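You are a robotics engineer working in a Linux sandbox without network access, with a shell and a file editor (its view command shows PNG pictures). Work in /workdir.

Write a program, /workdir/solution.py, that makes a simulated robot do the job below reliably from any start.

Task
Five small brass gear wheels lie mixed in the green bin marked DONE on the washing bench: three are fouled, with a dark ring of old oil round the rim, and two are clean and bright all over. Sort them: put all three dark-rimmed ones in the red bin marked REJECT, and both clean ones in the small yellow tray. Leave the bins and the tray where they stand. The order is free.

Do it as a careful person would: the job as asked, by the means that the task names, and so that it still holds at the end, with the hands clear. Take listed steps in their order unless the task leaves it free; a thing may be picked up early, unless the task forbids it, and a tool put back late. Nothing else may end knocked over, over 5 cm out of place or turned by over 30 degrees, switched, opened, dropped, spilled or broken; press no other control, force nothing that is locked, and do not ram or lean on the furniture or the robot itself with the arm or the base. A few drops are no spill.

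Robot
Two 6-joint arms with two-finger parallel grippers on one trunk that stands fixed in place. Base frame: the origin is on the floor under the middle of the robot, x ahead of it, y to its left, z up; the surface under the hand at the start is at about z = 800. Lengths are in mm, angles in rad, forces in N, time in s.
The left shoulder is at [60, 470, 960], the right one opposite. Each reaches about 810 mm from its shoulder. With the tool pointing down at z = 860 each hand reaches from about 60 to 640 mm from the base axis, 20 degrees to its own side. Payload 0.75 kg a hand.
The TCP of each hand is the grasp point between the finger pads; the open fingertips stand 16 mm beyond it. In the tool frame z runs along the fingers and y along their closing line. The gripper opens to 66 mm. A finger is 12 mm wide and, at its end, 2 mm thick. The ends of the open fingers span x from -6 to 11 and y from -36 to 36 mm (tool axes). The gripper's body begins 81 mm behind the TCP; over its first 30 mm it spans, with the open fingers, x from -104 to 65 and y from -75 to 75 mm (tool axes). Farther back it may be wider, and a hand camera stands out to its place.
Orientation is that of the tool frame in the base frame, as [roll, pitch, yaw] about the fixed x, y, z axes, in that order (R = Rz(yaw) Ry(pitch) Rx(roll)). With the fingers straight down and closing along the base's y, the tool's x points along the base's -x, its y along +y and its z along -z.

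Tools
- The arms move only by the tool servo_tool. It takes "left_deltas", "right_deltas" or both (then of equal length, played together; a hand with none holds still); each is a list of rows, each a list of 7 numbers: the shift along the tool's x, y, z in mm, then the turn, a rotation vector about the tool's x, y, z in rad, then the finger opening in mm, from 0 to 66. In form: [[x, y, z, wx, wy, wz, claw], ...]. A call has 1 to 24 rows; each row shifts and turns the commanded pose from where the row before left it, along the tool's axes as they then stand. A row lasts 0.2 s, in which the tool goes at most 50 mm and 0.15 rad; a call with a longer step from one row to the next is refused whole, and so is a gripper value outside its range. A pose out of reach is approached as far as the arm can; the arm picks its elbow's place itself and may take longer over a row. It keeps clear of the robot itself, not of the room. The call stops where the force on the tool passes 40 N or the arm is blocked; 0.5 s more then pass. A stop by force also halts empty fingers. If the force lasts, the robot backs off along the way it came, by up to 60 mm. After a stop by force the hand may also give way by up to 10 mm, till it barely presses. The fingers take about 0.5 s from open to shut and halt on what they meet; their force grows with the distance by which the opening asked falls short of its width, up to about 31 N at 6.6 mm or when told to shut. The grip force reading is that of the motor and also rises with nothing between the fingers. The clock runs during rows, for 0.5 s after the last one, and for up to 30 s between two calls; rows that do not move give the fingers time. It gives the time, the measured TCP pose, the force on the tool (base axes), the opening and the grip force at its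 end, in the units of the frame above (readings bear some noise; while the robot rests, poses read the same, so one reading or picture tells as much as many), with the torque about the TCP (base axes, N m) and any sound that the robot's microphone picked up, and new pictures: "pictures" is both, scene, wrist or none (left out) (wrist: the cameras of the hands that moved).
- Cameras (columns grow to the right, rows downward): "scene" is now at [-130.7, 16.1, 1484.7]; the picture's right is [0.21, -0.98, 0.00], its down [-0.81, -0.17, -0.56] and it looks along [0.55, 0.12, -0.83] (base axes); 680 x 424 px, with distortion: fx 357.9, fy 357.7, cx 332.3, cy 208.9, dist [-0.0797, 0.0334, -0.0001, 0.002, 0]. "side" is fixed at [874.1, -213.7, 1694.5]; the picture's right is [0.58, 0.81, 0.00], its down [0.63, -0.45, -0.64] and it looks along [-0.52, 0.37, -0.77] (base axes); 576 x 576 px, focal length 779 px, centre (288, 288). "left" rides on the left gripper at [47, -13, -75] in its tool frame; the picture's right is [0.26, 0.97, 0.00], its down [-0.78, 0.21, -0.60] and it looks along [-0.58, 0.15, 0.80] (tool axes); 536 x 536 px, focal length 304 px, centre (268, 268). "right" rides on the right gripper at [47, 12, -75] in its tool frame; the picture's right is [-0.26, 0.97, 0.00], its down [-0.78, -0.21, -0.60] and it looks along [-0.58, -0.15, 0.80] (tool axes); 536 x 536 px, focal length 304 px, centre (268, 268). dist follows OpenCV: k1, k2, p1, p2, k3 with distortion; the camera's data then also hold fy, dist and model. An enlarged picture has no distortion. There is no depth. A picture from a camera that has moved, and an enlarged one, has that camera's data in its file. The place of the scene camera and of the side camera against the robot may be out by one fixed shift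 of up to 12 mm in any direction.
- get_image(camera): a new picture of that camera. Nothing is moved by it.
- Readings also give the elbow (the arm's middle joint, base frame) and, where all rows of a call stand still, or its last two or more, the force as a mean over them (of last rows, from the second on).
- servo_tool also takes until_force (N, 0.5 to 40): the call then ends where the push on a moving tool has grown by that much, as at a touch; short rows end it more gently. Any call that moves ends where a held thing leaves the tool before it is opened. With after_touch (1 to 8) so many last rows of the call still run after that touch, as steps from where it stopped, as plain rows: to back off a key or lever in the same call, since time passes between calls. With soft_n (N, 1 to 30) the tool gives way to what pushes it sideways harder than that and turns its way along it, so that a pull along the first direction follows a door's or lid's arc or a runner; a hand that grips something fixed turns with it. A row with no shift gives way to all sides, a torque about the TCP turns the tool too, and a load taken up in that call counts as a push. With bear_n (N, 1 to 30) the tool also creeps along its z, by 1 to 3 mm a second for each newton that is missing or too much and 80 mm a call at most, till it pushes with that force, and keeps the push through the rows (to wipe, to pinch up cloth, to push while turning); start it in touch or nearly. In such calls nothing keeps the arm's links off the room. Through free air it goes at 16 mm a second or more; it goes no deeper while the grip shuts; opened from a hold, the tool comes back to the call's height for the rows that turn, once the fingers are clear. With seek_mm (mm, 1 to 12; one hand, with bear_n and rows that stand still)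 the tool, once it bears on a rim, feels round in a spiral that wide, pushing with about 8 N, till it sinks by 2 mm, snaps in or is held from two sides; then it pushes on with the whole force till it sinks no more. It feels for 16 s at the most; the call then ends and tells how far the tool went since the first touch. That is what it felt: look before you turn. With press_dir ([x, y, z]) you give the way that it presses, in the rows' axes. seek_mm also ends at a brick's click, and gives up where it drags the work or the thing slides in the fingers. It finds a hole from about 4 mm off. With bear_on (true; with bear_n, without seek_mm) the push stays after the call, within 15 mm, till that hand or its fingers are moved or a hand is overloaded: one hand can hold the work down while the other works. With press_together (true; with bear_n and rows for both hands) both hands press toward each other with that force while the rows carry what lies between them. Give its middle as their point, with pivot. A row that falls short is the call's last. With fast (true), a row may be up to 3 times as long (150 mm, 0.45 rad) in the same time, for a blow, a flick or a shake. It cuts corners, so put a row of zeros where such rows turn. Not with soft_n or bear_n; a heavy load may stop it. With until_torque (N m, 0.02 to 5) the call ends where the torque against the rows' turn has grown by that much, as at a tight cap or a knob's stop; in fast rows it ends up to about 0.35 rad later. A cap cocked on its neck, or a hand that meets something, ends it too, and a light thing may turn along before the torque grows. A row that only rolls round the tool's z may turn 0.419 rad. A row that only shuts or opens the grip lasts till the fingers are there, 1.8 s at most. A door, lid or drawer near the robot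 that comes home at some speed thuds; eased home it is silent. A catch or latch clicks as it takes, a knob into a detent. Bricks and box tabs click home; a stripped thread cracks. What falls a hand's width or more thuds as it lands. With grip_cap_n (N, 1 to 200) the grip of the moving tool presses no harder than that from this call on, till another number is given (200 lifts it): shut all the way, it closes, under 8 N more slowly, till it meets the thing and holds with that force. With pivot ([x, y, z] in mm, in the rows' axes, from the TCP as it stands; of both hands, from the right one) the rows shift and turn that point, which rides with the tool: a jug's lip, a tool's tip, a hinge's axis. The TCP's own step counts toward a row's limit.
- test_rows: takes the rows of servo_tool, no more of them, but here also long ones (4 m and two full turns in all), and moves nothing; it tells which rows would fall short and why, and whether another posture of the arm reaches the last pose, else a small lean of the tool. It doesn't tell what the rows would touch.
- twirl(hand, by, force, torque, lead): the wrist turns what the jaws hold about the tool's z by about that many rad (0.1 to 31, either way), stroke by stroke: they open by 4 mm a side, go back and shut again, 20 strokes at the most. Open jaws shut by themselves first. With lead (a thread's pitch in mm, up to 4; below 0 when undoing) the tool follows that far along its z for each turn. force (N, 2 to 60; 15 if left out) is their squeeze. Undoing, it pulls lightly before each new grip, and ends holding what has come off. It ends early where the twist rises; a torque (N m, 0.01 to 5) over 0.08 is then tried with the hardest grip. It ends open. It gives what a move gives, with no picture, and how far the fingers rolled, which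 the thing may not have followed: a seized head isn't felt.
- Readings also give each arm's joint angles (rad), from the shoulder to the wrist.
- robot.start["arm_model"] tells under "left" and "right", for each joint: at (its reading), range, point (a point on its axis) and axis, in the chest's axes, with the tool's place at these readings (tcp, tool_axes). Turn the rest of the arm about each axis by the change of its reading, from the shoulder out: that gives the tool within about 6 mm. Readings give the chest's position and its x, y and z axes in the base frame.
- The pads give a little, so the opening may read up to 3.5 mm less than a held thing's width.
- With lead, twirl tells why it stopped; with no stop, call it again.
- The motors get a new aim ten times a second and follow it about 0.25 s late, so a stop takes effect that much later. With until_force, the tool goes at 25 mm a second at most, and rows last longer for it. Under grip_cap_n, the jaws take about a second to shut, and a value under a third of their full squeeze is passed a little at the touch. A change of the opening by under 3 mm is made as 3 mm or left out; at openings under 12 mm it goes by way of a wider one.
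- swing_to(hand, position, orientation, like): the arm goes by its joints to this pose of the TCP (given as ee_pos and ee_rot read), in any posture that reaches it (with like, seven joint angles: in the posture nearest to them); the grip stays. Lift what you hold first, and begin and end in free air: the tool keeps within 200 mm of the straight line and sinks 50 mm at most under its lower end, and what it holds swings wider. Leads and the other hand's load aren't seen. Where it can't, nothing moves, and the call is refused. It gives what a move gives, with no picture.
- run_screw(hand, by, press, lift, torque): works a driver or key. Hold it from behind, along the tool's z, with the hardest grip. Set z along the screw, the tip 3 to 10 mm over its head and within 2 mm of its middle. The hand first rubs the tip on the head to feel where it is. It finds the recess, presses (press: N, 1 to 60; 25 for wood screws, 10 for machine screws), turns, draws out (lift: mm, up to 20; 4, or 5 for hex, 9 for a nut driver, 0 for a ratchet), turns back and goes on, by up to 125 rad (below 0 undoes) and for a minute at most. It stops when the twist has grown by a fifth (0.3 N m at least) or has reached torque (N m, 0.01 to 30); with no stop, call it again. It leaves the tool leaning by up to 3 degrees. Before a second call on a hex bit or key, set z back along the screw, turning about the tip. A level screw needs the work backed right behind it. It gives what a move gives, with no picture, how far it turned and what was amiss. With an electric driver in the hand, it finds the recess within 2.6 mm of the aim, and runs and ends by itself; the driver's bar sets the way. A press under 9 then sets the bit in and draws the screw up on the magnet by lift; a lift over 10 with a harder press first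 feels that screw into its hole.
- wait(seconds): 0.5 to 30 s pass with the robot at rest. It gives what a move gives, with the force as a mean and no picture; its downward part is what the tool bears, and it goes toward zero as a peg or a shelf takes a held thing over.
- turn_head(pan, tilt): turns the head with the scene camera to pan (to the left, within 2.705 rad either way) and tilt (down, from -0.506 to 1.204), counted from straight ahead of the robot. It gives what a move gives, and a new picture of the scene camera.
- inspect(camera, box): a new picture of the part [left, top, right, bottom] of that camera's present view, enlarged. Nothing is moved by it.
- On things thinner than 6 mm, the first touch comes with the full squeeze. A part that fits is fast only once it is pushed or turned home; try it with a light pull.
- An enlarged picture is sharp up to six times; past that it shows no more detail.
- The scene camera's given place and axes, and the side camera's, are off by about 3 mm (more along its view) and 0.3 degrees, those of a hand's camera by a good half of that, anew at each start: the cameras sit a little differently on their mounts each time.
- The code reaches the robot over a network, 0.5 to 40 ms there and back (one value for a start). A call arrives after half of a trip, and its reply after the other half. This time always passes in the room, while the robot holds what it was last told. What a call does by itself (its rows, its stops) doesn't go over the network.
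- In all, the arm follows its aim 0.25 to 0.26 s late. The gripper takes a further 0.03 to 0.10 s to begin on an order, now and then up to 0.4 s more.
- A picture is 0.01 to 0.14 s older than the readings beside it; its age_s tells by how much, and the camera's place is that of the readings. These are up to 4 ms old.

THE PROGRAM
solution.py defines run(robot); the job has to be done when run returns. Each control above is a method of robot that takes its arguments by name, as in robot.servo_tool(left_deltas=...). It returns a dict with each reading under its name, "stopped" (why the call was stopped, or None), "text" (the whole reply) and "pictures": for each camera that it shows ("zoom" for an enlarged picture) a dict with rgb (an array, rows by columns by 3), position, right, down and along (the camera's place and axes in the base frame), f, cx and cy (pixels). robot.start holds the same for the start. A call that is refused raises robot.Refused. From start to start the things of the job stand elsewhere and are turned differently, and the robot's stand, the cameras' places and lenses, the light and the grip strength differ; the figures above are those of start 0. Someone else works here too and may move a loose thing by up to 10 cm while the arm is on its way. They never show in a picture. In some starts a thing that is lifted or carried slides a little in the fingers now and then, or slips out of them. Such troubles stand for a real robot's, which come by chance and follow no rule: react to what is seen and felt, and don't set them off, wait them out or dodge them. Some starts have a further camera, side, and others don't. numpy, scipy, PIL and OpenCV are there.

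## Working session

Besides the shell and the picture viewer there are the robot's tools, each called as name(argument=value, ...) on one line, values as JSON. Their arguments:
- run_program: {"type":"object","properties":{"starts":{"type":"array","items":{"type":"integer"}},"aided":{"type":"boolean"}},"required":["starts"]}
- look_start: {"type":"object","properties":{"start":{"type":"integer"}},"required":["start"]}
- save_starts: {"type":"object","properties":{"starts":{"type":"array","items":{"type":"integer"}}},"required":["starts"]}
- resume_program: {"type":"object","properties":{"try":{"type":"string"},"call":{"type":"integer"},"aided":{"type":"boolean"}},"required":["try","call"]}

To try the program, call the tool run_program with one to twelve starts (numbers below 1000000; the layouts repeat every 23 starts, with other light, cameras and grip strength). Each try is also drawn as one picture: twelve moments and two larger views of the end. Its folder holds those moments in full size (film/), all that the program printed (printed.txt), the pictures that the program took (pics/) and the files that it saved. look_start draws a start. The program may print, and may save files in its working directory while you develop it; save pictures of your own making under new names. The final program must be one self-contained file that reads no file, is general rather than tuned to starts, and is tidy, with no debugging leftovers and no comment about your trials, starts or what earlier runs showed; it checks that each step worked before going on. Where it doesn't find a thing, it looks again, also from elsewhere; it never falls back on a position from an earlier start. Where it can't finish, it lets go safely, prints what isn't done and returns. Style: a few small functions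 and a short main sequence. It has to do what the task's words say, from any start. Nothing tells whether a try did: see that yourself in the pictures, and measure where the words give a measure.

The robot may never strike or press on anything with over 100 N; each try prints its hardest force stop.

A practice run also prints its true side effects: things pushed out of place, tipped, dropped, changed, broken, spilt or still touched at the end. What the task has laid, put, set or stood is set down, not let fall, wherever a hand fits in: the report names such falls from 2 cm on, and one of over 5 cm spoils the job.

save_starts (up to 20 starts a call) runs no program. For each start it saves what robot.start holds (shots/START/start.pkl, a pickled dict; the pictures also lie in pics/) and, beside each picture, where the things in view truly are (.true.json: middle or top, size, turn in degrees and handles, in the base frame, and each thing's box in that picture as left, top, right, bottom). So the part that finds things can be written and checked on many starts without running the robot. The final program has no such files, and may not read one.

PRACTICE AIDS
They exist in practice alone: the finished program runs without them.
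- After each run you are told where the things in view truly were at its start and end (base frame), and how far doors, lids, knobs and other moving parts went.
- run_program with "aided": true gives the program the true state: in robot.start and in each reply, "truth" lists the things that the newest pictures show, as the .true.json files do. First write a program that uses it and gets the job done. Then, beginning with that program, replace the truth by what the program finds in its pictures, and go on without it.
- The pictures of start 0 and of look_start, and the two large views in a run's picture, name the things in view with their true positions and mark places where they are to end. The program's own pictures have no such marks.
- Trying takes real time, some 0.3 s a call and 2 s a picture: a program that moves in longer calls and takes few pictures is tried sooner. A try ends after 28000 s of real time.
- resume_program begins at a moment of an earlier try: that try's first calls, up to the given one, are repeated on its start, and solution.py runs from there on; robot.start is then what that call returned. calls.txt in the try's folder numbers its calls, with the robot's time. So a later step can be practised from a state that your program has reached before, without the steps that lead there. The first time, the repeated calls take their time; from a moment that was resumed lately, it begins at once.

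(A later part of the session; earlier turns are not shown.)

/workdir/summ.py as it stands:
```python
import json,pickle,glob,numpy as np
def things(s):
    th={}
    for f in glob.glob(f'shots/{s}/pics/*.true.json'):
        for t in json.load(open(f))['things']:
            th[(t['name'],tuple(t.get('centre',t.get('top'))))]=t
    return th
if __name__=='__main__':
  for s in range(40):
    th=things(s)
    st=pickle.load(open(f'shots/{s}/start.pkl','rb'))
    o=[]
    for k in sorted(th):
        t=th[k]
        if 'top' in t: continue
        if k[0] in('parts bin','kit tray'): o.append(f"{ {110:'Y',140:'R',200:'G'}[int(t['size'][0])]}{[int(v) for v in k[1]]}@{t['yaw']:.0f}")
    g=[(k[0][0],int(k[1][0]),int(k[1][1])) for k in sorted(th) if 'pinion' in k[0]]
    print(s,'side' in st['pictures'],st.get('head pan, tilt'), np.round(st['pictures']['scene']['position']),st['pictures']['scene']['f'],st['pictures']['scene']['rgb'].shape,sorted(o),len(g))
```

View /workdir/pics/m_w.png

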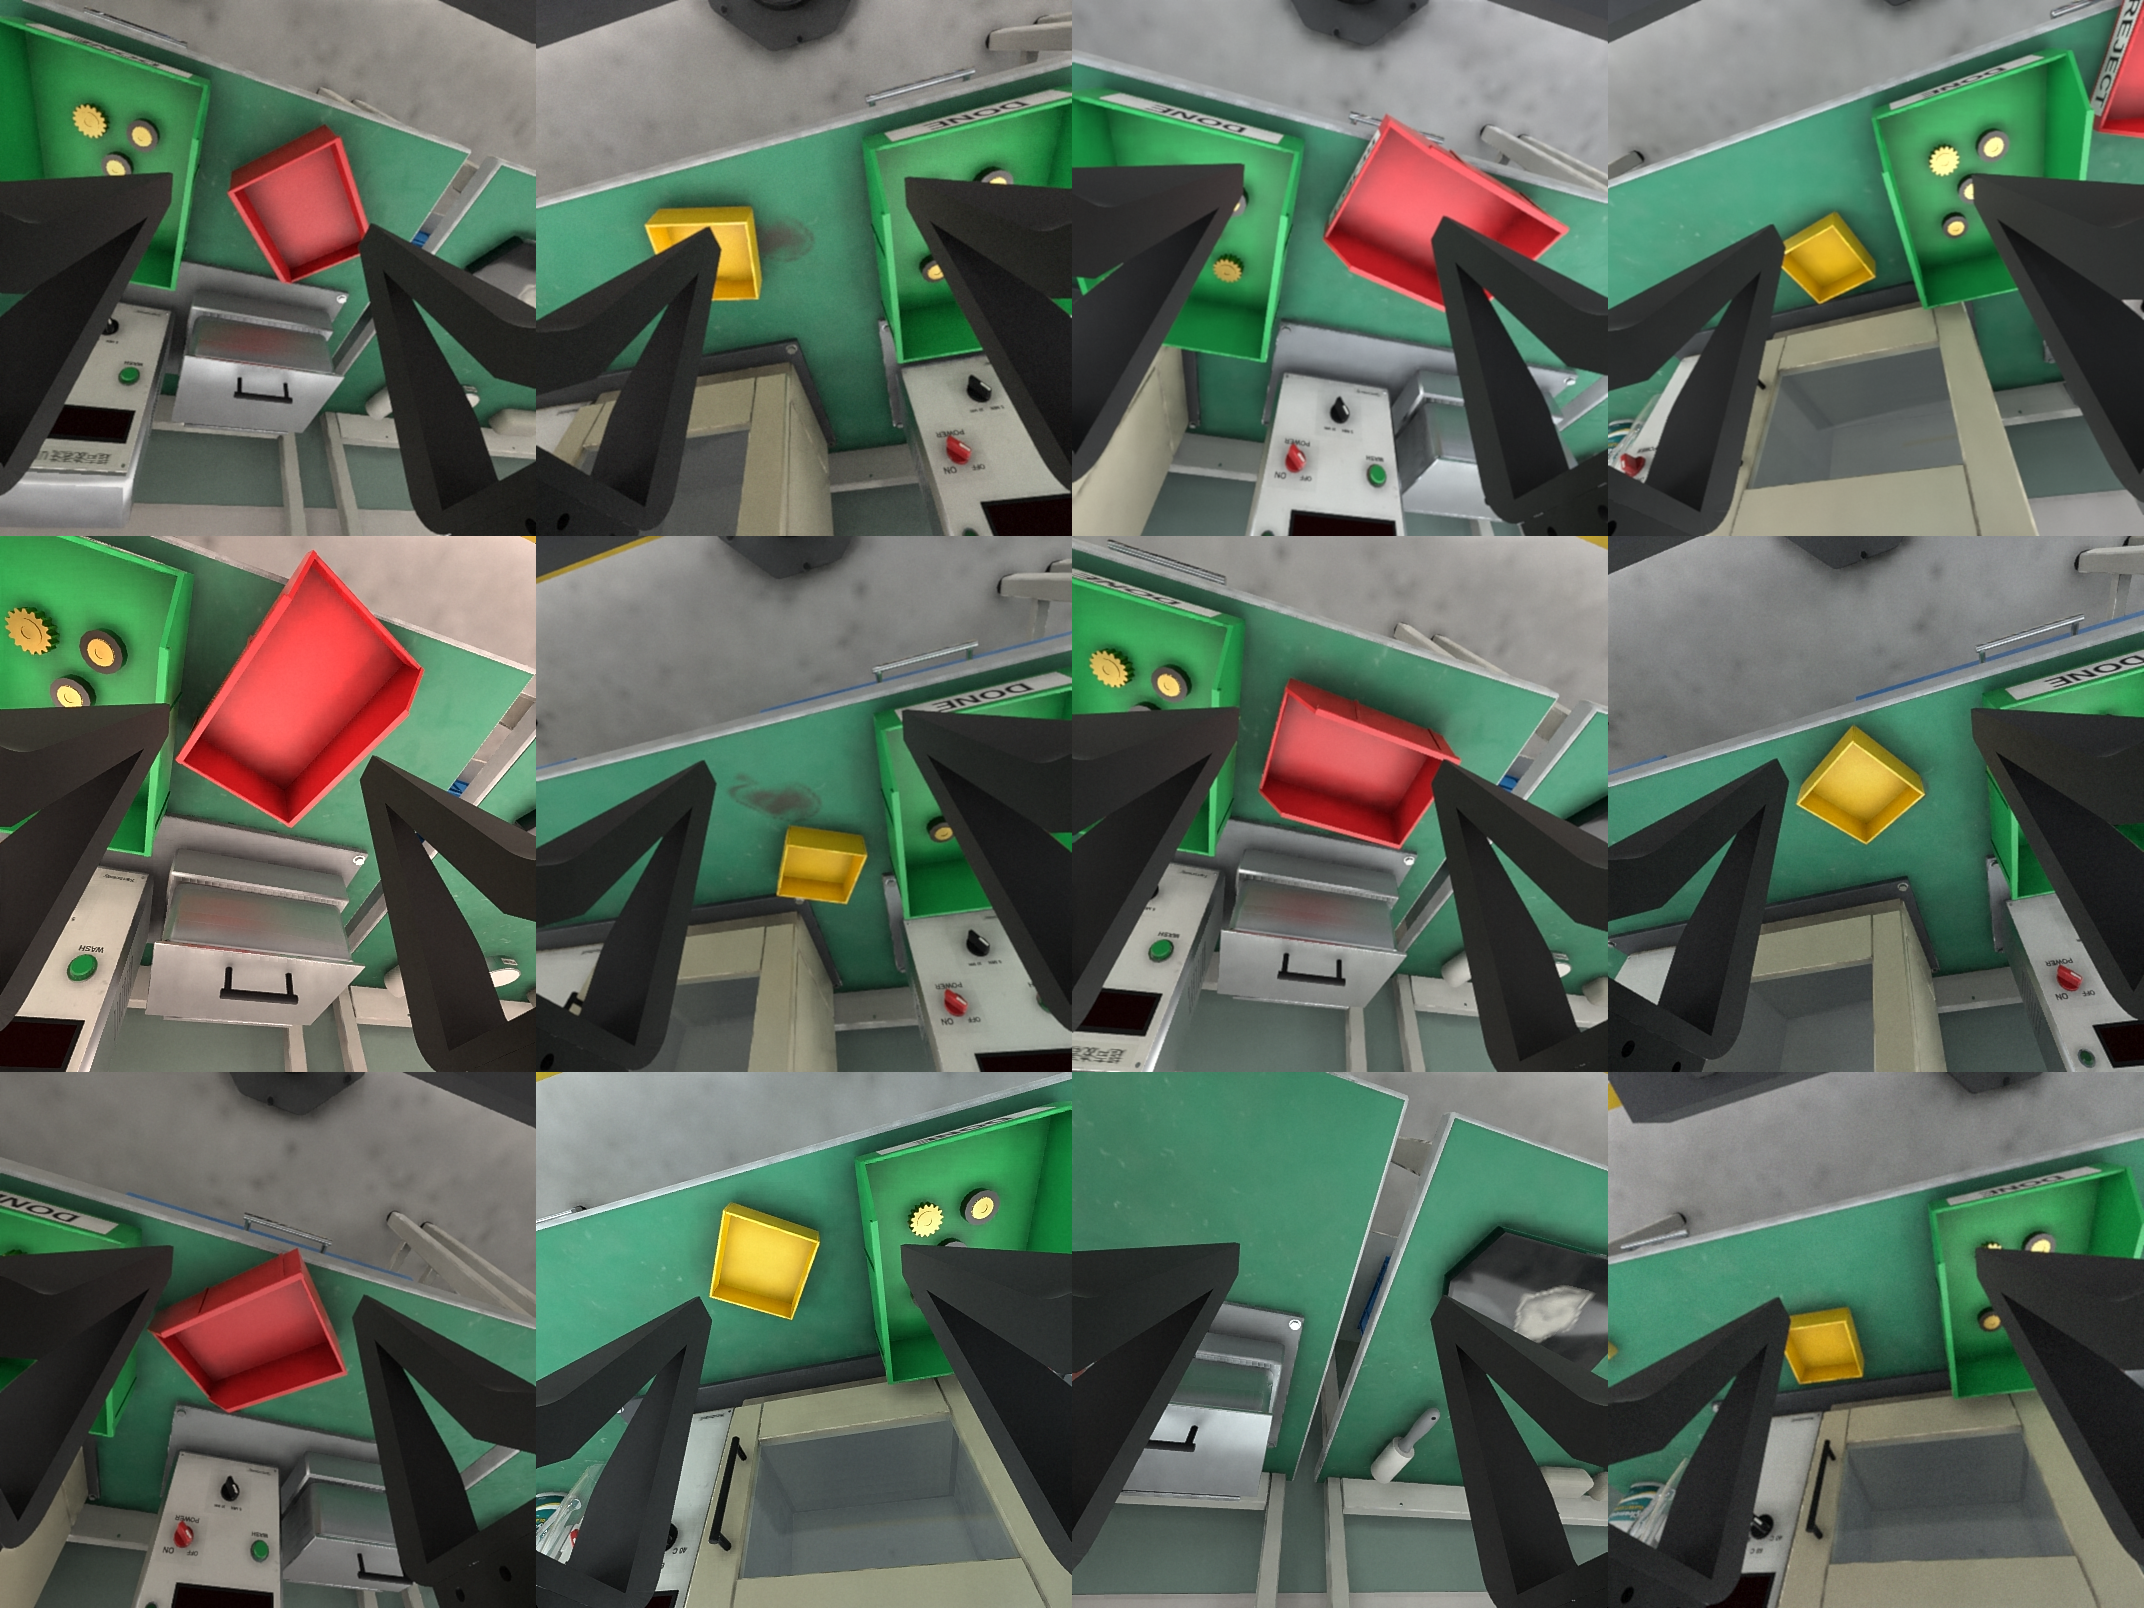

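View /workdir/pics/m_s.png

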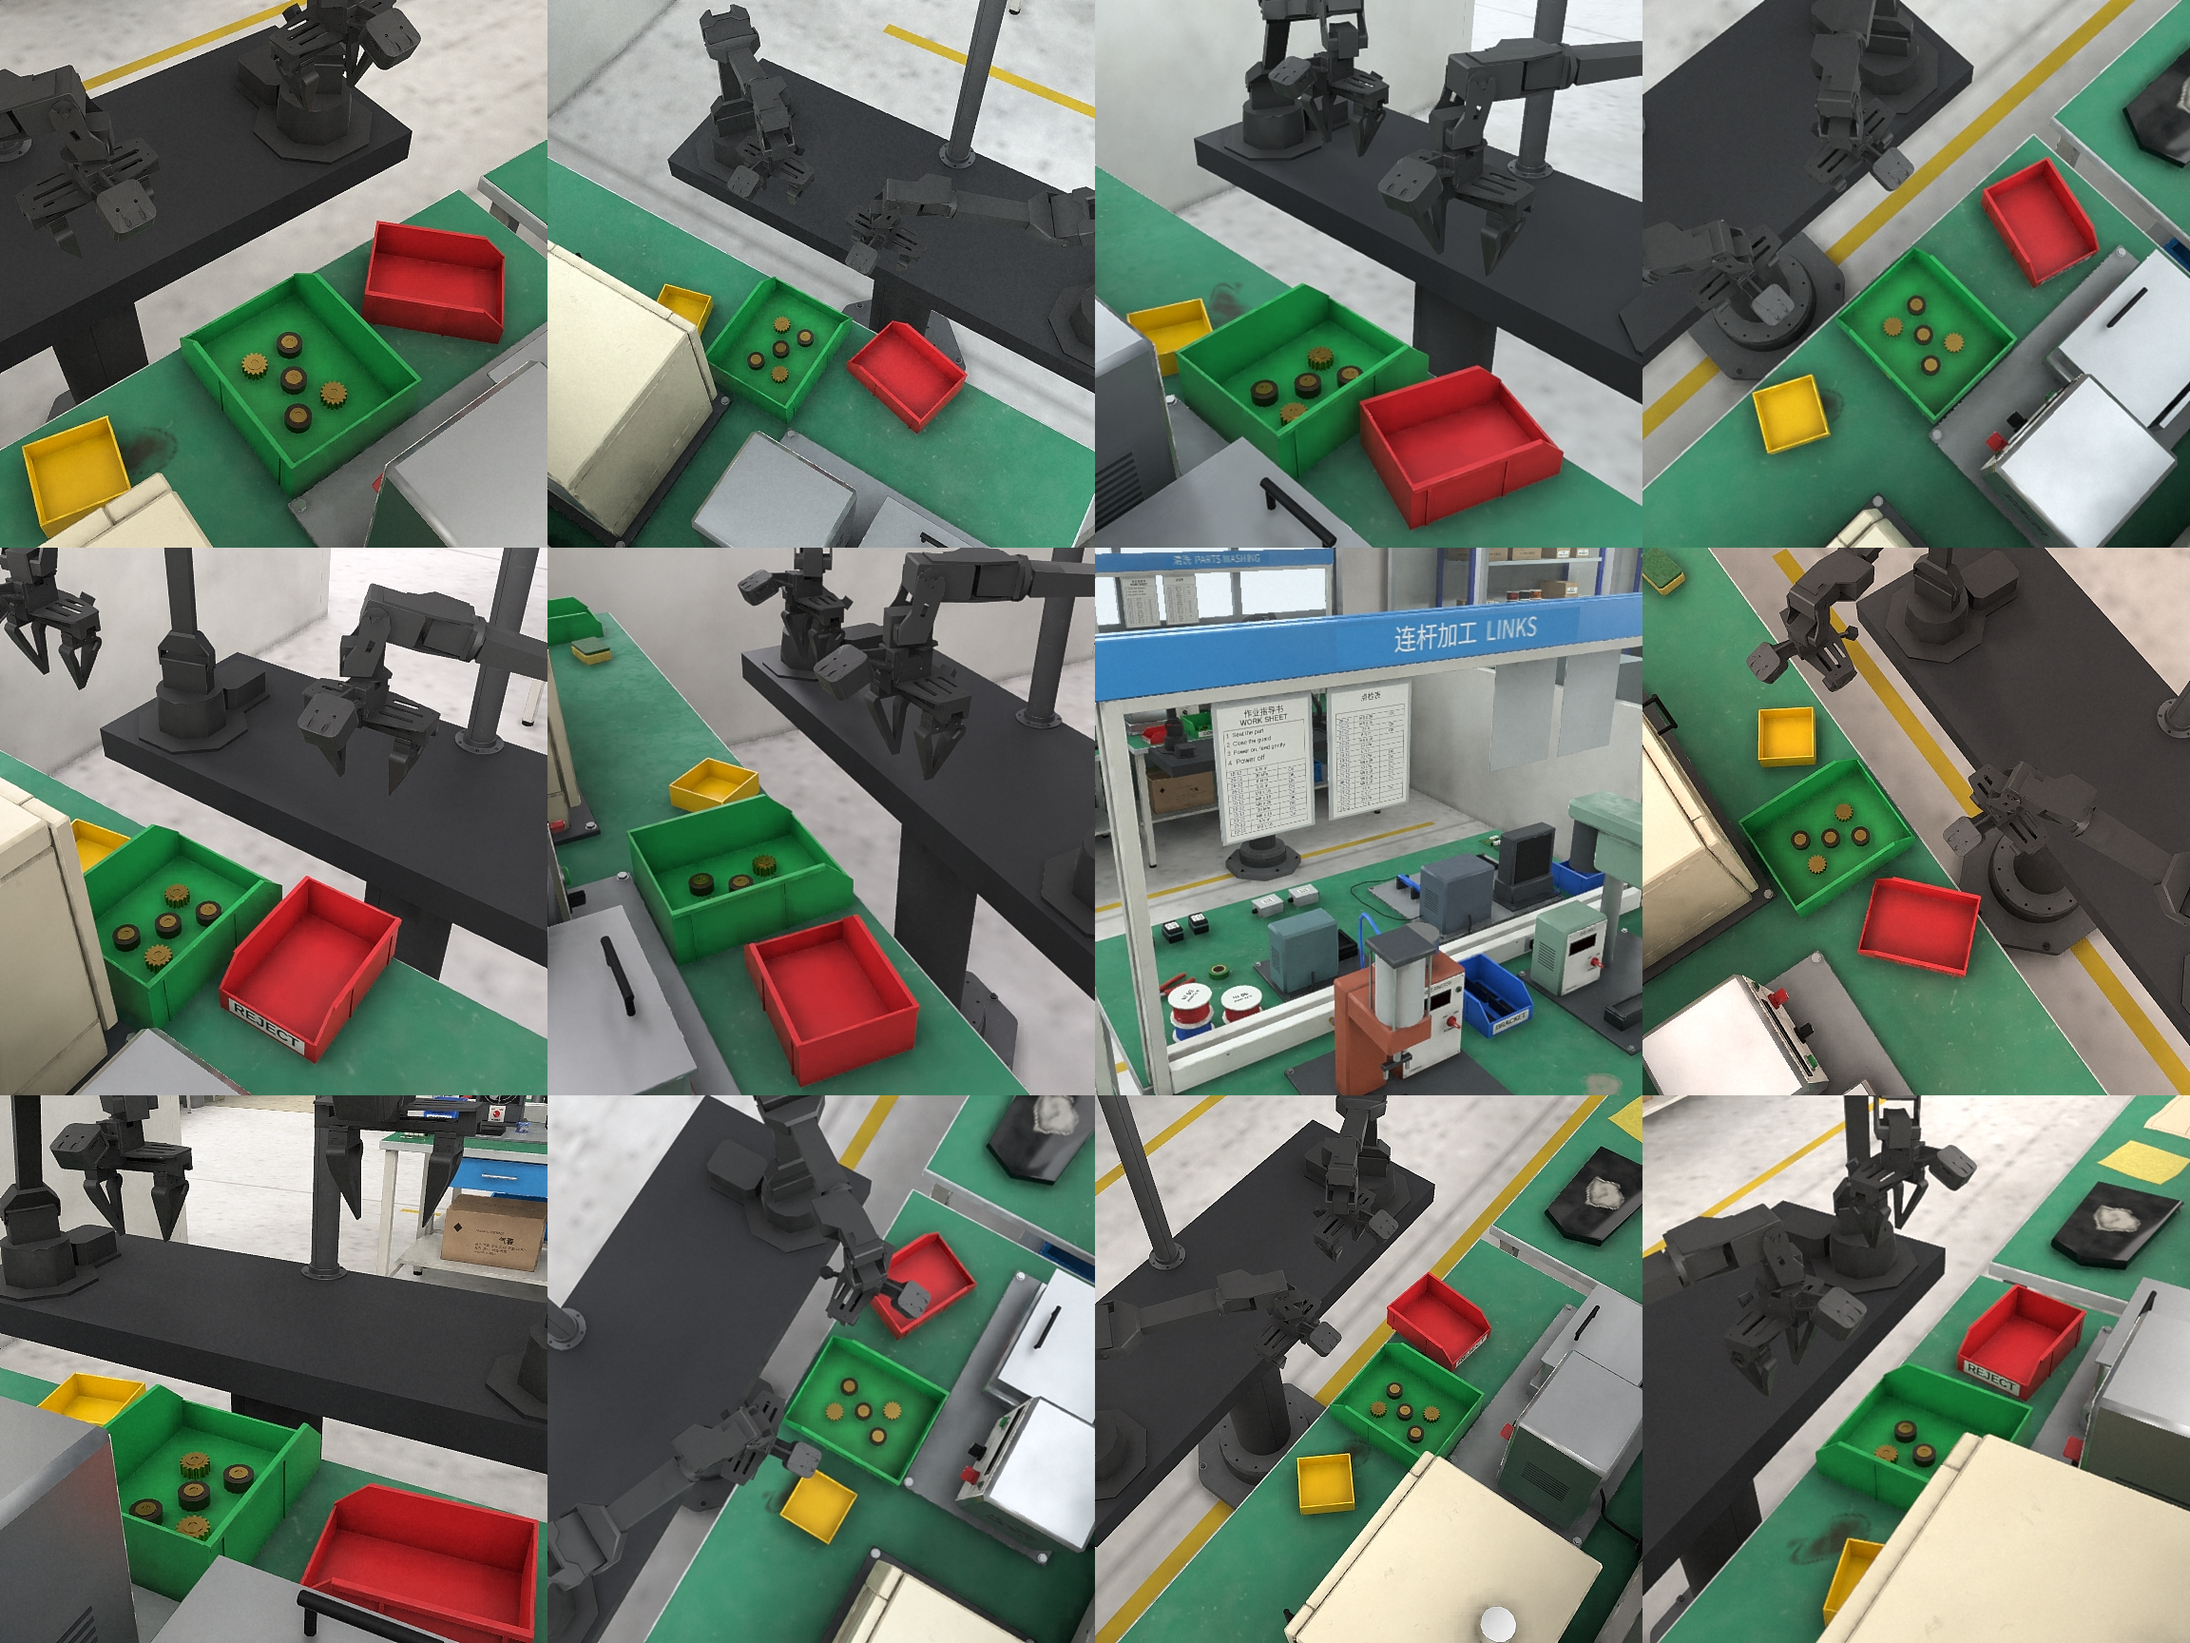

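```bash
cd /workdir; cat > lay.py <<'E'
import numpy as np
from summ import things
def layout(s):
    L={}
    for ss in (s%23,s%23+23):
        if ss>39: continue
        for k,t in things(ss).items():
            if 'top' in t: continue
            if k[0] in('parts bin','kit tray'):
                L[{110:'Y',140:'R',200:'G'}[int(t['size'][0])]]=(k[1][0],k[1][1],t['yaw'])
            if 'power switch' in k[0] and 'ultra' in k[0]: L['off']=(k[1][0]-686,k[1][1]-80)
            if k[0]=='wash button': L['off']=(k[1][0]-692,k[1][1]-195)
            if k[0]=='drying cabinet door': L['off']=(k[1][0]-628,k[1][1]+311)
    G=L['G']
    L['gears']=[(c,G[0]+a,G[1]+b) for c,a,b in [('b', -50, -30), ('b', 50, 30), ('o', -50, 30), ('o', 0, 0), ('o', 50, -30)]]
    return L
if __name__=='__main__':
  for s in range(23):
    L=layout(s)
    d=lambda p:'%3d/%3d'%(np.hypot(p[0]-60,p[1]-470),np.hypot(p[0]-60,p[1]+470))
    print('%2d'%s,L.get('off'),'G',L['G'][:2],'| Y',d(L['Y']),'b',[d(g[1:]) for g in L['gears'][:2]],'| R',d(L['R']),'o',[d(g[1:]) for g in L['gears'][2:]])
E
python3 lay.py
cat > ov.py <<'E'
import pickle,cv2,numpy as np
from lay import layout
def proj(c,P):
    P=np.asarray(P,float)-c['position']
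    x,y,z=P@c['right'],P@c['down'],P@c['along']
    x,y=x/z,y/z
    if 'dist' in c:
        k1,k2,p1,p2,k3=c['dist']; r=x*x+y*y; g=1+k1*r+k2*r*r+k3*r**3
        x,y=x*g+2*p1*x*y+p2*(r+2*x*x),y*g+p1*(r+2*y*y)+2*p2*x*y
    return np.stack([c['cx']+c['f']*x,c['cy']+c.get('fy',c['f'])*y],-1)
SZ={'G':(200,260,90),'R':(140,200,70),'Y':(110,110,40)}
def draw(c,L):
    im=c['rgb'].copy()
    for k in 'GRY':
        x,y,a=L[k]; a=np.radians(a); w,l,h=SZ[k]
        R=np.array([[np.cos(a),-np.sin(a)],[np.sin(a),np.cos(a)]])
        q=np.array([[1,1],[1,-1],[-1,-1],[-1,1]])*[w/2,l/2]@R.T+[x,y]
        p=proj(c,np.c_[q,np.full(4,800+h)])
        cv2.polylines(im,[(p*16).astype(np.int32)],True,(255,255,255),1,cv2.LINE_AA,4)
    t=np.linspace(0,2*np.pi,30)
    for _,x,y in L['gears']:
        p=proj(c,np.c_[x+17.5*np.cos(t),y+17.5*np.sin(t),np.full(30,820)])
        cv2.polylines(im,[(p*16).astype(np.int32)],True,(255,0,255),1,cv2.LINE_AA,4)
    return im
if __name__=='__main__':
    ims=[]
    for s in (0,1,2,7):
        st=pickle.load(open(f'shots/{s}/start.pkl','rb'))
        ims.append(np.vstack([draw(st['pictures'][h],layout(s)) for h in('left','right')]))
    cv2.imwrite('pics/ov.png',np.hstack(ims)[:,:,::-1])
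E
python3 ov.py
```

```text
 0 (0.0, 0.0) G (455.0, 131.0) | Y 729/461 b ['505/667', '541/772'] | R 398/950 o ['463/719', '520/719', '578/723']
 1 (0.0, 0.0) G (455.0, -88.0) | Y 905/468 b ['681/492', '690/606'] | R 436/708 o ['630/537', '683/549', '737/567']
 2 (50.0, 0.0) G (505.0, 138.0) | Y 750/656 b ['535/700', '579/807'] | R 409/913 o ['497/750', '555/753', '613/760']
 3 (50.0, 0.0) G (505.0, 141.0) | Y 714/513 b ['533/702', '578/809'] | R 446/1023 o ['495/752', '553/755', '611/763']
 4 (0.0, 50.0) G (455.0, -163.0) | Y 907/392 b ['747/442', '749/558'] | R 551/617 o ['694/482', '746/500', '798/524']
 5 (50.0, 50.0) G (505.0, 183.0) | Y 668/550 b ['506/737', '557/843'] | R 439/1000 o ['471/788', '529/790', '587/795']
 6 (0.0, 50.0) G (455.0, 161.0) | Y 658/553 b ['483/692', '525/796'] | R 355/979 o ['443/745', '501/744', '559/747']
 7 (50.0, -50.0) G (505.0, -197.0) | Y 981/403 b ['801/463', '806/580'] | R 586/655 o ['749/497', '801/522', '854/551']
 8 (0.0, 0.0) G (455.0, 116.0) | Y 647/481 b ['516/654', '550/759'] | R 429/947 o ['473/706', '530/706', '587/712']
 9 (-50.0, 50.0) G (405.0, 160.0) | Y 629/555 b ['450/668', '484/769'] | R 314/970 o ['406/722', '463/718', '521/718']
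10 (50.0, -50.0) G (505.0, 11.0) | Y 811/480 b ['628/599', '655/711'] | R 438/805 o ['583/645', '639/655', '695/669']
11 (-50.0, 0.0) G (405.0, 91.0) | Y 738/518 b ['504/607', '527/710'] | R 380/945 o ['456/660', '512/658', '568/661']
12 (0.0, 0.0) G (455.0, 154.0) | Y 600/520 b ['488/686', '528/791'] | R 358/935 o ['448/739', '505/738', '563/742']
13 (50.0, 50.0) G (505.0, -64.0) | Y 936/482 b ['688/545', '706/659'] | R 481/782 o ['640/588', '695/602', '750/621']
14 (0.0, 0.0) G (455.0, 163.0) | Y 600/518 b ['482/694', '524/798'] | R 416/996 o ['442/747', '500/746', '558/749']
15 (0.0, 0.0) G (455.0, -151.0) | Y 963/393 b ['736/450', '739/565'] | R 496/669 o ['684/490', '735/507', '788/530']
16 (0.0, -50.0) G (455.0, -214.0) | Y 1073/443 b ['792/412', '791/528'] | R 522/640 o ['739/448', '789/470', '841/499']
17 (0.0, -50.0) G (455.0, -218.0) | Y 1033/456 b ['796/410', '794/526'] | R 556/642 o ['742/445', '793/468', '844/497']
18 (50.0, 0.0) G (505.0, -102.0) | Y 965/464 b ['720/519', '734/635'] | R 489/722 o ['670/560', '724/577', '779/599']
19 (-50.0, 0.0) G (405.0, -201.0) | Y 1041/412 b ['760/379', '752/495'] | R 565/590 o ['705/420', '754/437', '804/461']
20 (0.0, 0.0) G (455.0, 62.0) | Y 723/476 b ['557/609', '583/716'] | R 446/866 o ['511/659', '567/662', '624/670']
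21 (-50.0, 50.0) G (405.0, -88.0) | Y 833/435 b ['657/459', '659/570'] | R 437/707 o ['604/506', '656/514', '708/529']
22 (0.0, 0.0) G (455.0, 129.0) | Y 724/646 b ['506/665', '542/770'] | R 357/897 o ['464/717', '521/717', '579/722']
```

View /workdir/pics/ov.png

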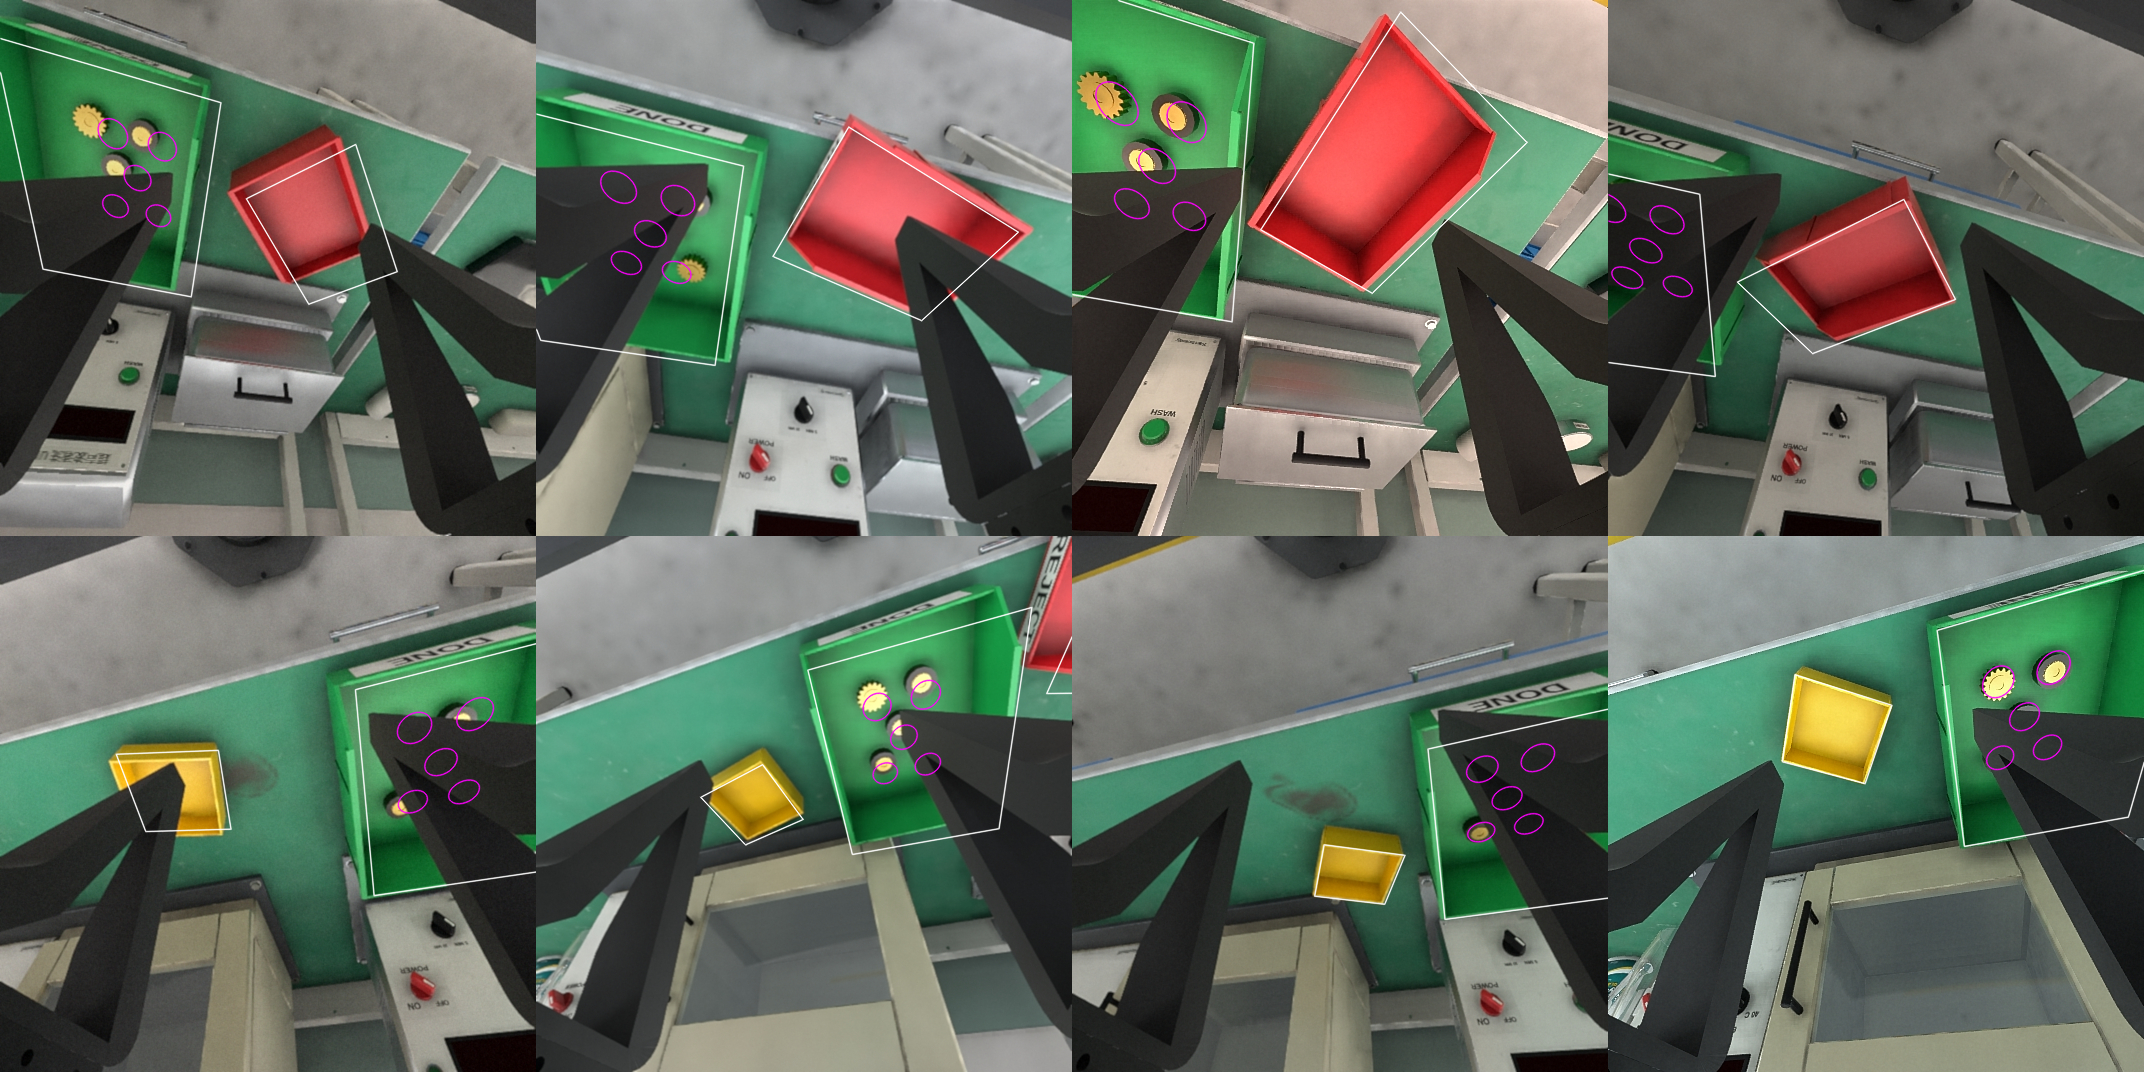

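```bash
cd /workdir; mkdir -p dev; cat > dev/base.py <<'E'
import pickle, time
import numpy as np
from scipy.spatial.transform import Rotation as Rot
np.set_printoptions(precision=1, suppress=True)
DOWN = np.diag([-1., 1., -1.])
LOG = []
def rec(tag, r, **k):
    LOG.append(dict(tag=tag, r=r, **k))
def dump():
    pickle.dump(LOG, open('log.pkl', 'wb'))
def pose(r, h):
    return np.array(r[h + '_ee_pos']), Rot.from_euler('xyz', r[h + '_ee_rot']).as_matrix()
def rows_between(p0, R0, p1, R1, grip, step=30, turn=0.12):
    w = Rot.from_matrix(R0.T @ R1).as_rotvec()
    n = int(max(1, np.ceil(np.linalg.norm(p1 - p0) / step), np.ceil(np.linalg.norm(w) / turn)))
    rows = []
    for i in range(n):
        R = R0 @ Rot.from_rotvec(w * i / n).as_matrix()
        rows.append([*map(float, R.T @ (p1 - p0) / n), *map(float, w / n), float(grip)])
    return rows
class Arm:
    def __init__(s, robot, h):
        s.robot, s.h = robot, h
        s.p, s.R = pose(robot.start, h)
    def go(s, p, R, grip=66, pictures='none', tag='', step=30, **k):
        p = np.array(p, float)
        rows = rows_between(s.p, s.R, p, R, grip, step)
        while rows:
            r = s.robot.servo_tool(**{s.h + '_deltas': rows[:24]}, pictures=pictures if len(rows) <= 24 else 'none', **k)
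            rows = rows[24:]
        s.p, s.R = p, R
        q, Q = pose(r, s.h)
        print(tag, s.h, 't', r['t'], 'cmd', p, 'err', q - p, 'rot err', np.degrees(Rot.from_matrix(Q @ R.T).as_rotvec()), 'F', r[s.h + '_contact_force'], 'w', r[s.h + '_gripper_width'], r[s.h + '_grasp_force'], r['stopped'])
        rec(tag, r, p=p, R=R, h=s.h)
        return r
def ori(yaw=0, tilt=0, az=0):
    a = np.radians(az)
    return Rot.from_rotvec(np.radians(tilt) * np.array([np.sin(a), -np.cos(a), 0])).as_matrix() @ Rot.from_euler('z', yaw, degrees=True).as_matrix() @ DOWN
def proj(c, P):
    P = np.asarray(P, float) - c['position']
    x, y, z = P @ c['right'], P @ c['down'], P @ c['along']
    x, y = x / z, y / z
    if 'dist' in c:
        k1, k2, p1, p2, k3 = c['dist']; r = x * x + y * y; g = 1 + k1 * r + k2 * r * r + k3 * r ** 3
        x, y = x * g + 2 * p1 * x * y + p2 * (r + 2 * x * x), y * g + p1 * (r + 2 * y * y) + 2 * p2 * x * y
    return np.stack([c['cx'] + c['f'] * x, c['cy'] + c.get('fy', c['f']) * y], -1)
E
cat > dev/e1.py <<'E'
def run(robot):
    print([a for a in dir(robot) if not a.startswith('_')])
    L, R = Arm(robot, 'left'), Arm(robot, 'right')
    rec('start', robot.start)
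    for i in range(3):
        r = L.go(L.p, L.R, tag='still')
    print(r['text']); print(list(r))
    R.go([300, -400, 1100], ori(), tag='park')
    for z in (1050, 1000, 960, 920, 890):
        L.go([420, 131, z], ori(), 66, 'wrist', 'down')
    for i in range(2):
        r = L.go(L.p, L.R, tag='still', pictures='wrist')
    L.go([405, 161, 860], ori(), 50, 'wrist', 'down')
    L.go([405, 161, 920], ori(), 50, 'wrist', 'up')
    L.go([455, 131, 920], ori(), 50, 'wrist', 'fw')
    L.go([400, 131, 920], ori(), 0, 'wrist', 'back')
    L.go([400, 131, 1000], ori(), 0, 'wrist', 'up')
    for yaw in (0, 45, 90, 135, -45, -90):
        p = np.array([380, 200, 1000.])
        r = L.go(p, ori(yaw), 66, 'wrist', 'shape')
        for cam in ('side', 'scene'):
            c = robot.start['pictures'][cam]
            u, v = proj(c, p + [0, 0, 100]); h = 190 * c['f'] / np.linalg.norm(p + [0, 0, 100] - c['position'])
            H, W = c['rgb'].shape[:2]
            z = robot.inspect(camera=cam, box=[int(max(0, u - h)), int(max(0, v - h)), int(min(W, u + h)), int(min(H, v + h))])
            rec('zoom', z, cam=cam)
    for cam in ('side', 'scene'):
        for P, s in (([455, 131, 845], 190), ([452, 396, 835], 140), ([411, -170, 820], 90), ([455, 131, 812], 70)):
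            c = robot.start['pictures'][cam]
            if P[1] == 131 and s == 190: L.go([250, 400, 1150], ori(), 66, 'none', 'park')
            u, v = proj(c, P); h = s * c['f'] / np.linalg.norm(P - c['position'])
            H, W = c['rgb'].shape[:2]
            z = robot.inspect(camera=cam, box=[int(max(0, u - h)), int(max(0, v - h)), int(min(W, u + h)), int(min(H, v + h))])
            rec('zoombin', z, cam=cam)
    print(z['text'], list(z))
    t = robot.test_rows(left_deltas=[[-600, 0, 0, 0, 0, 0, 66]])
    print(t)
    dump()
E
cat dev/base.py dev/e1.py > solution.py
```

```text
(no output)
```

run_program(starts=[0], aided=true)

```text
start 0: the program ran to its end; ended at 38 s after 46 calls; force stops 0; side effects: none; picture: runs/003_start0/film.png
truly, at the start (base frame, mm): oily pinion middle [455.0, 131.0, 812.0], turned 90.0 degrees; inspection reject bin top [452.0, 396.0, 804.0], turned 132.0 degrees; oily pinion middle [405.0, 161.0, 812.0], turned 90.0 degrees; oily pinion middle [505.0, 101.0, 812.0], turned 90.0 degrees; brass pinion middle [405.0, 101.0, 812.0], turned 90.0 degrees; first kit tray top [411.0, -170.0, 803.0], turned -11.0 degrees; brass pinion middle [505.0, 161.0, 812.0], turned 90.0 degrees; kit tray middle [411.0, -170.0, 820.0], turned -13.0 degrees; parts bin middle [455.0, 131.0, 845.0], turned -90.0 degrees; parts bin middle [452.0, 396.0, 835.0], turned 132.0 degrees; ultrasonic cleaner power switch middle [686.0, 80.0, 957.0], turned to 0.0 degrees (shut 0.0, open 90.0); wash button middle [692.0, 195.0, 962.0], slid to -0.0 (shut 0.0, open 4.0)
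truly, at the end (base frame, mm): oily pinion middle [455.0, 131.0, 812.0], turned 90.0 degrees; inspection reject bin top [452.0, 396.0, 804.0], turned 132.0 degrees; oily pinion middle [405.0, 161.0, 812.0], turned 90.0 degrees; oily pinion middle [505.0, 101.0, 812.0], turned 90.0 degrees; brass pinion middle [405.0, 101.0, 812.0], turned 90.0 degrees; first kit tray top [411.0, -170.0, 803.0], turned -11.0 degrees; brass pinion middle [505.0, 161.0, 812.0], turned 90.0 degrees; drying cabinet door middle [628.0, -311.0, 1000.0], turned to 0.0 degrees (shut 0.0, open 110.0); drying heat dial middle [636.0, -555.0, 1025.0], turned to 0.0 degrees (shut 0.0, open 120.0); parts bin middle [452.0, 396.0, 835.0], turned 132.0 degrees; kit tray middle [411.0, -170.0, 820.0], turned -13.0 degrees
truly, parts that move: ultrasonic cleaner power switch turns from 0 (shut) to 90 (open) degrees: 0 at the start, 0 to 0 on the way, 0 at the end; wash button slides from 0 (shut) to 4 (open) mm: -0 at the start, -0 to -0 on the way, -0 at the end; drying cabinet door turns from 0 (shut) to 110 (open) degrees: 0 at the start, 0 to 0 on the way, 0 at the end; drying heat dial turns from 0 (shut) to 120 (open) degrees: 0 at the start, 0 to 0 on the way, 0 at the end; wash time dial turns from 0 (shut) to 60 (open) degrees: 0 at the start, 0 to 0 on the way, 0 at the end; washing bench first drawer slides from 0 (shut) to 331 (open) mm: 0 at the start, 0 to 0 on the way, 0 at the end
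d [ 380.  200. 1000.] err [ 0.6  0.3 -8.1] rot err [0.9 0.8 0.5] F [-2.5, 1.3, -5.8] w 65.8 0.1 None
park left t 36.5 cmd [ 250.  400. 1150.] err [ 1.2  0.9 -5.9] rot err [-0.1  0.7 -0.7] F [2.4, -1.8, -7.5] w 65.8 0.1 None
park left t 37.4 cmd [ 250.  400. 1150.] err [ 0.9  1.9 -5.3] rot err [-0.1  0.6 -0.5] F [3.0, -2.6, -4.8] w 65.8 0.1 None
7.52 times; it has an f, cx and cy of its own ['stopped', 'text', '7.52 times; it has an f, cx and cy of its own', 'truth', 'pictures']
{'stopped': None, 'text': 'left hand would fall short: row 1 (row 1: joint 5 at its end (1 is at the shoulder); short by 332.0 mm and 0.0 rad; no clear posture reaches the last pose from here)', 'left hand would fall short': 'row 1 (row 1: joint 5 at its end (1 is at the shoulder); short by 332.0 mm and 0.0 rad; no clear posture reaches the last pose from here)', 'truth': [{'name': 'oily pinion', 'centre': [455.0, 131.0, 812.0], 'size': [35.0, 35.0, 16.0], 'yaw': 90.0, 'tilt': 0, 'foot_top_z': [804.0, 820.0]}, {'name': 'inspection reject bin', 'top': [452.0, 396.0, 804.0], 'size': [124.0, 184.0], 'yaw': 132.0}, {'name': 'oily pinion', 'centre': [405.0, 161.0, 812.0], 'size': [35.0, 35.0, 16.0], 'yaw': 90.0, 'tilt': 0, 'foot_top_z': [804.0, 820.0]}, {'name': 'oily pinion', 'centre': [505.0, 101.0, 812.0], 'size': [35.0, 35.0, 16.0], 'yaw': 90.0, 'tilt': 0, 'foot_top_z': [804.0, 820.0]}, {'name': 'brass pinion', 'centre': [405.0, 101.0, 812.0], 'size': [35.0, 35.0, 16.0], 'yaw': 90.0, 'tilt': 0, 'foot_top_z': [804.0, 820.0]}, {'name': 'first kit tray', 'top': [411.0, -170.0, 803.0], 'size': [90.0, 90.0], 'yaw': -11.0}, {'name': 'brass pinion', 'centre': [505.0, 161.0, 812.0], 'size': [35.0, 35.0, 16.0], 'yaw': 90.0, 'tilt': 0, 'foot_top_z': [804.0, 820.0]}, {'name': 'drying cabinet door', 'centre':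 [628.0, -311.0, 1000.0], 'handles': [[584.0, -455.0, 1000.0]], 'moves': 'turns', 'axis': [0.0, 0.0, -1.0], 'pivot': [618.0, -128.0, 1000.0], 'now': 0.0, 'shut_open': [0.0, 110.0]}, {'name': 'drying heat dial', 'centre': [636.0, -555.0, 1025.0], 'handles': [[628.0, -555.0, 1025.0]], 'moves': 'turns', 'axis': [1.0, 0.0, 0.0], 'pivot': [648.0, -555.0, 1025.0], 'now': 0.0, 'shut_open': [0.0, 120.0]}, {'name': 'parts bin', 'centre': [452.0, 396.0, 835.0], 'size': [140.0, 200.0, 70.0], 'yaw': 132.0, 'tilt': 0, 'foot_top_z': [800.0, 870.0]}, {'name': 'kit tray', 'centre': [411.0, -170.0, 820.0], 'size': [110.0, 110.0, 40.0], 'yaw': -13.0, 'tilt': 0, 'foot_top_z': [800.0, 840.0]}], 'pictures': {}}
```

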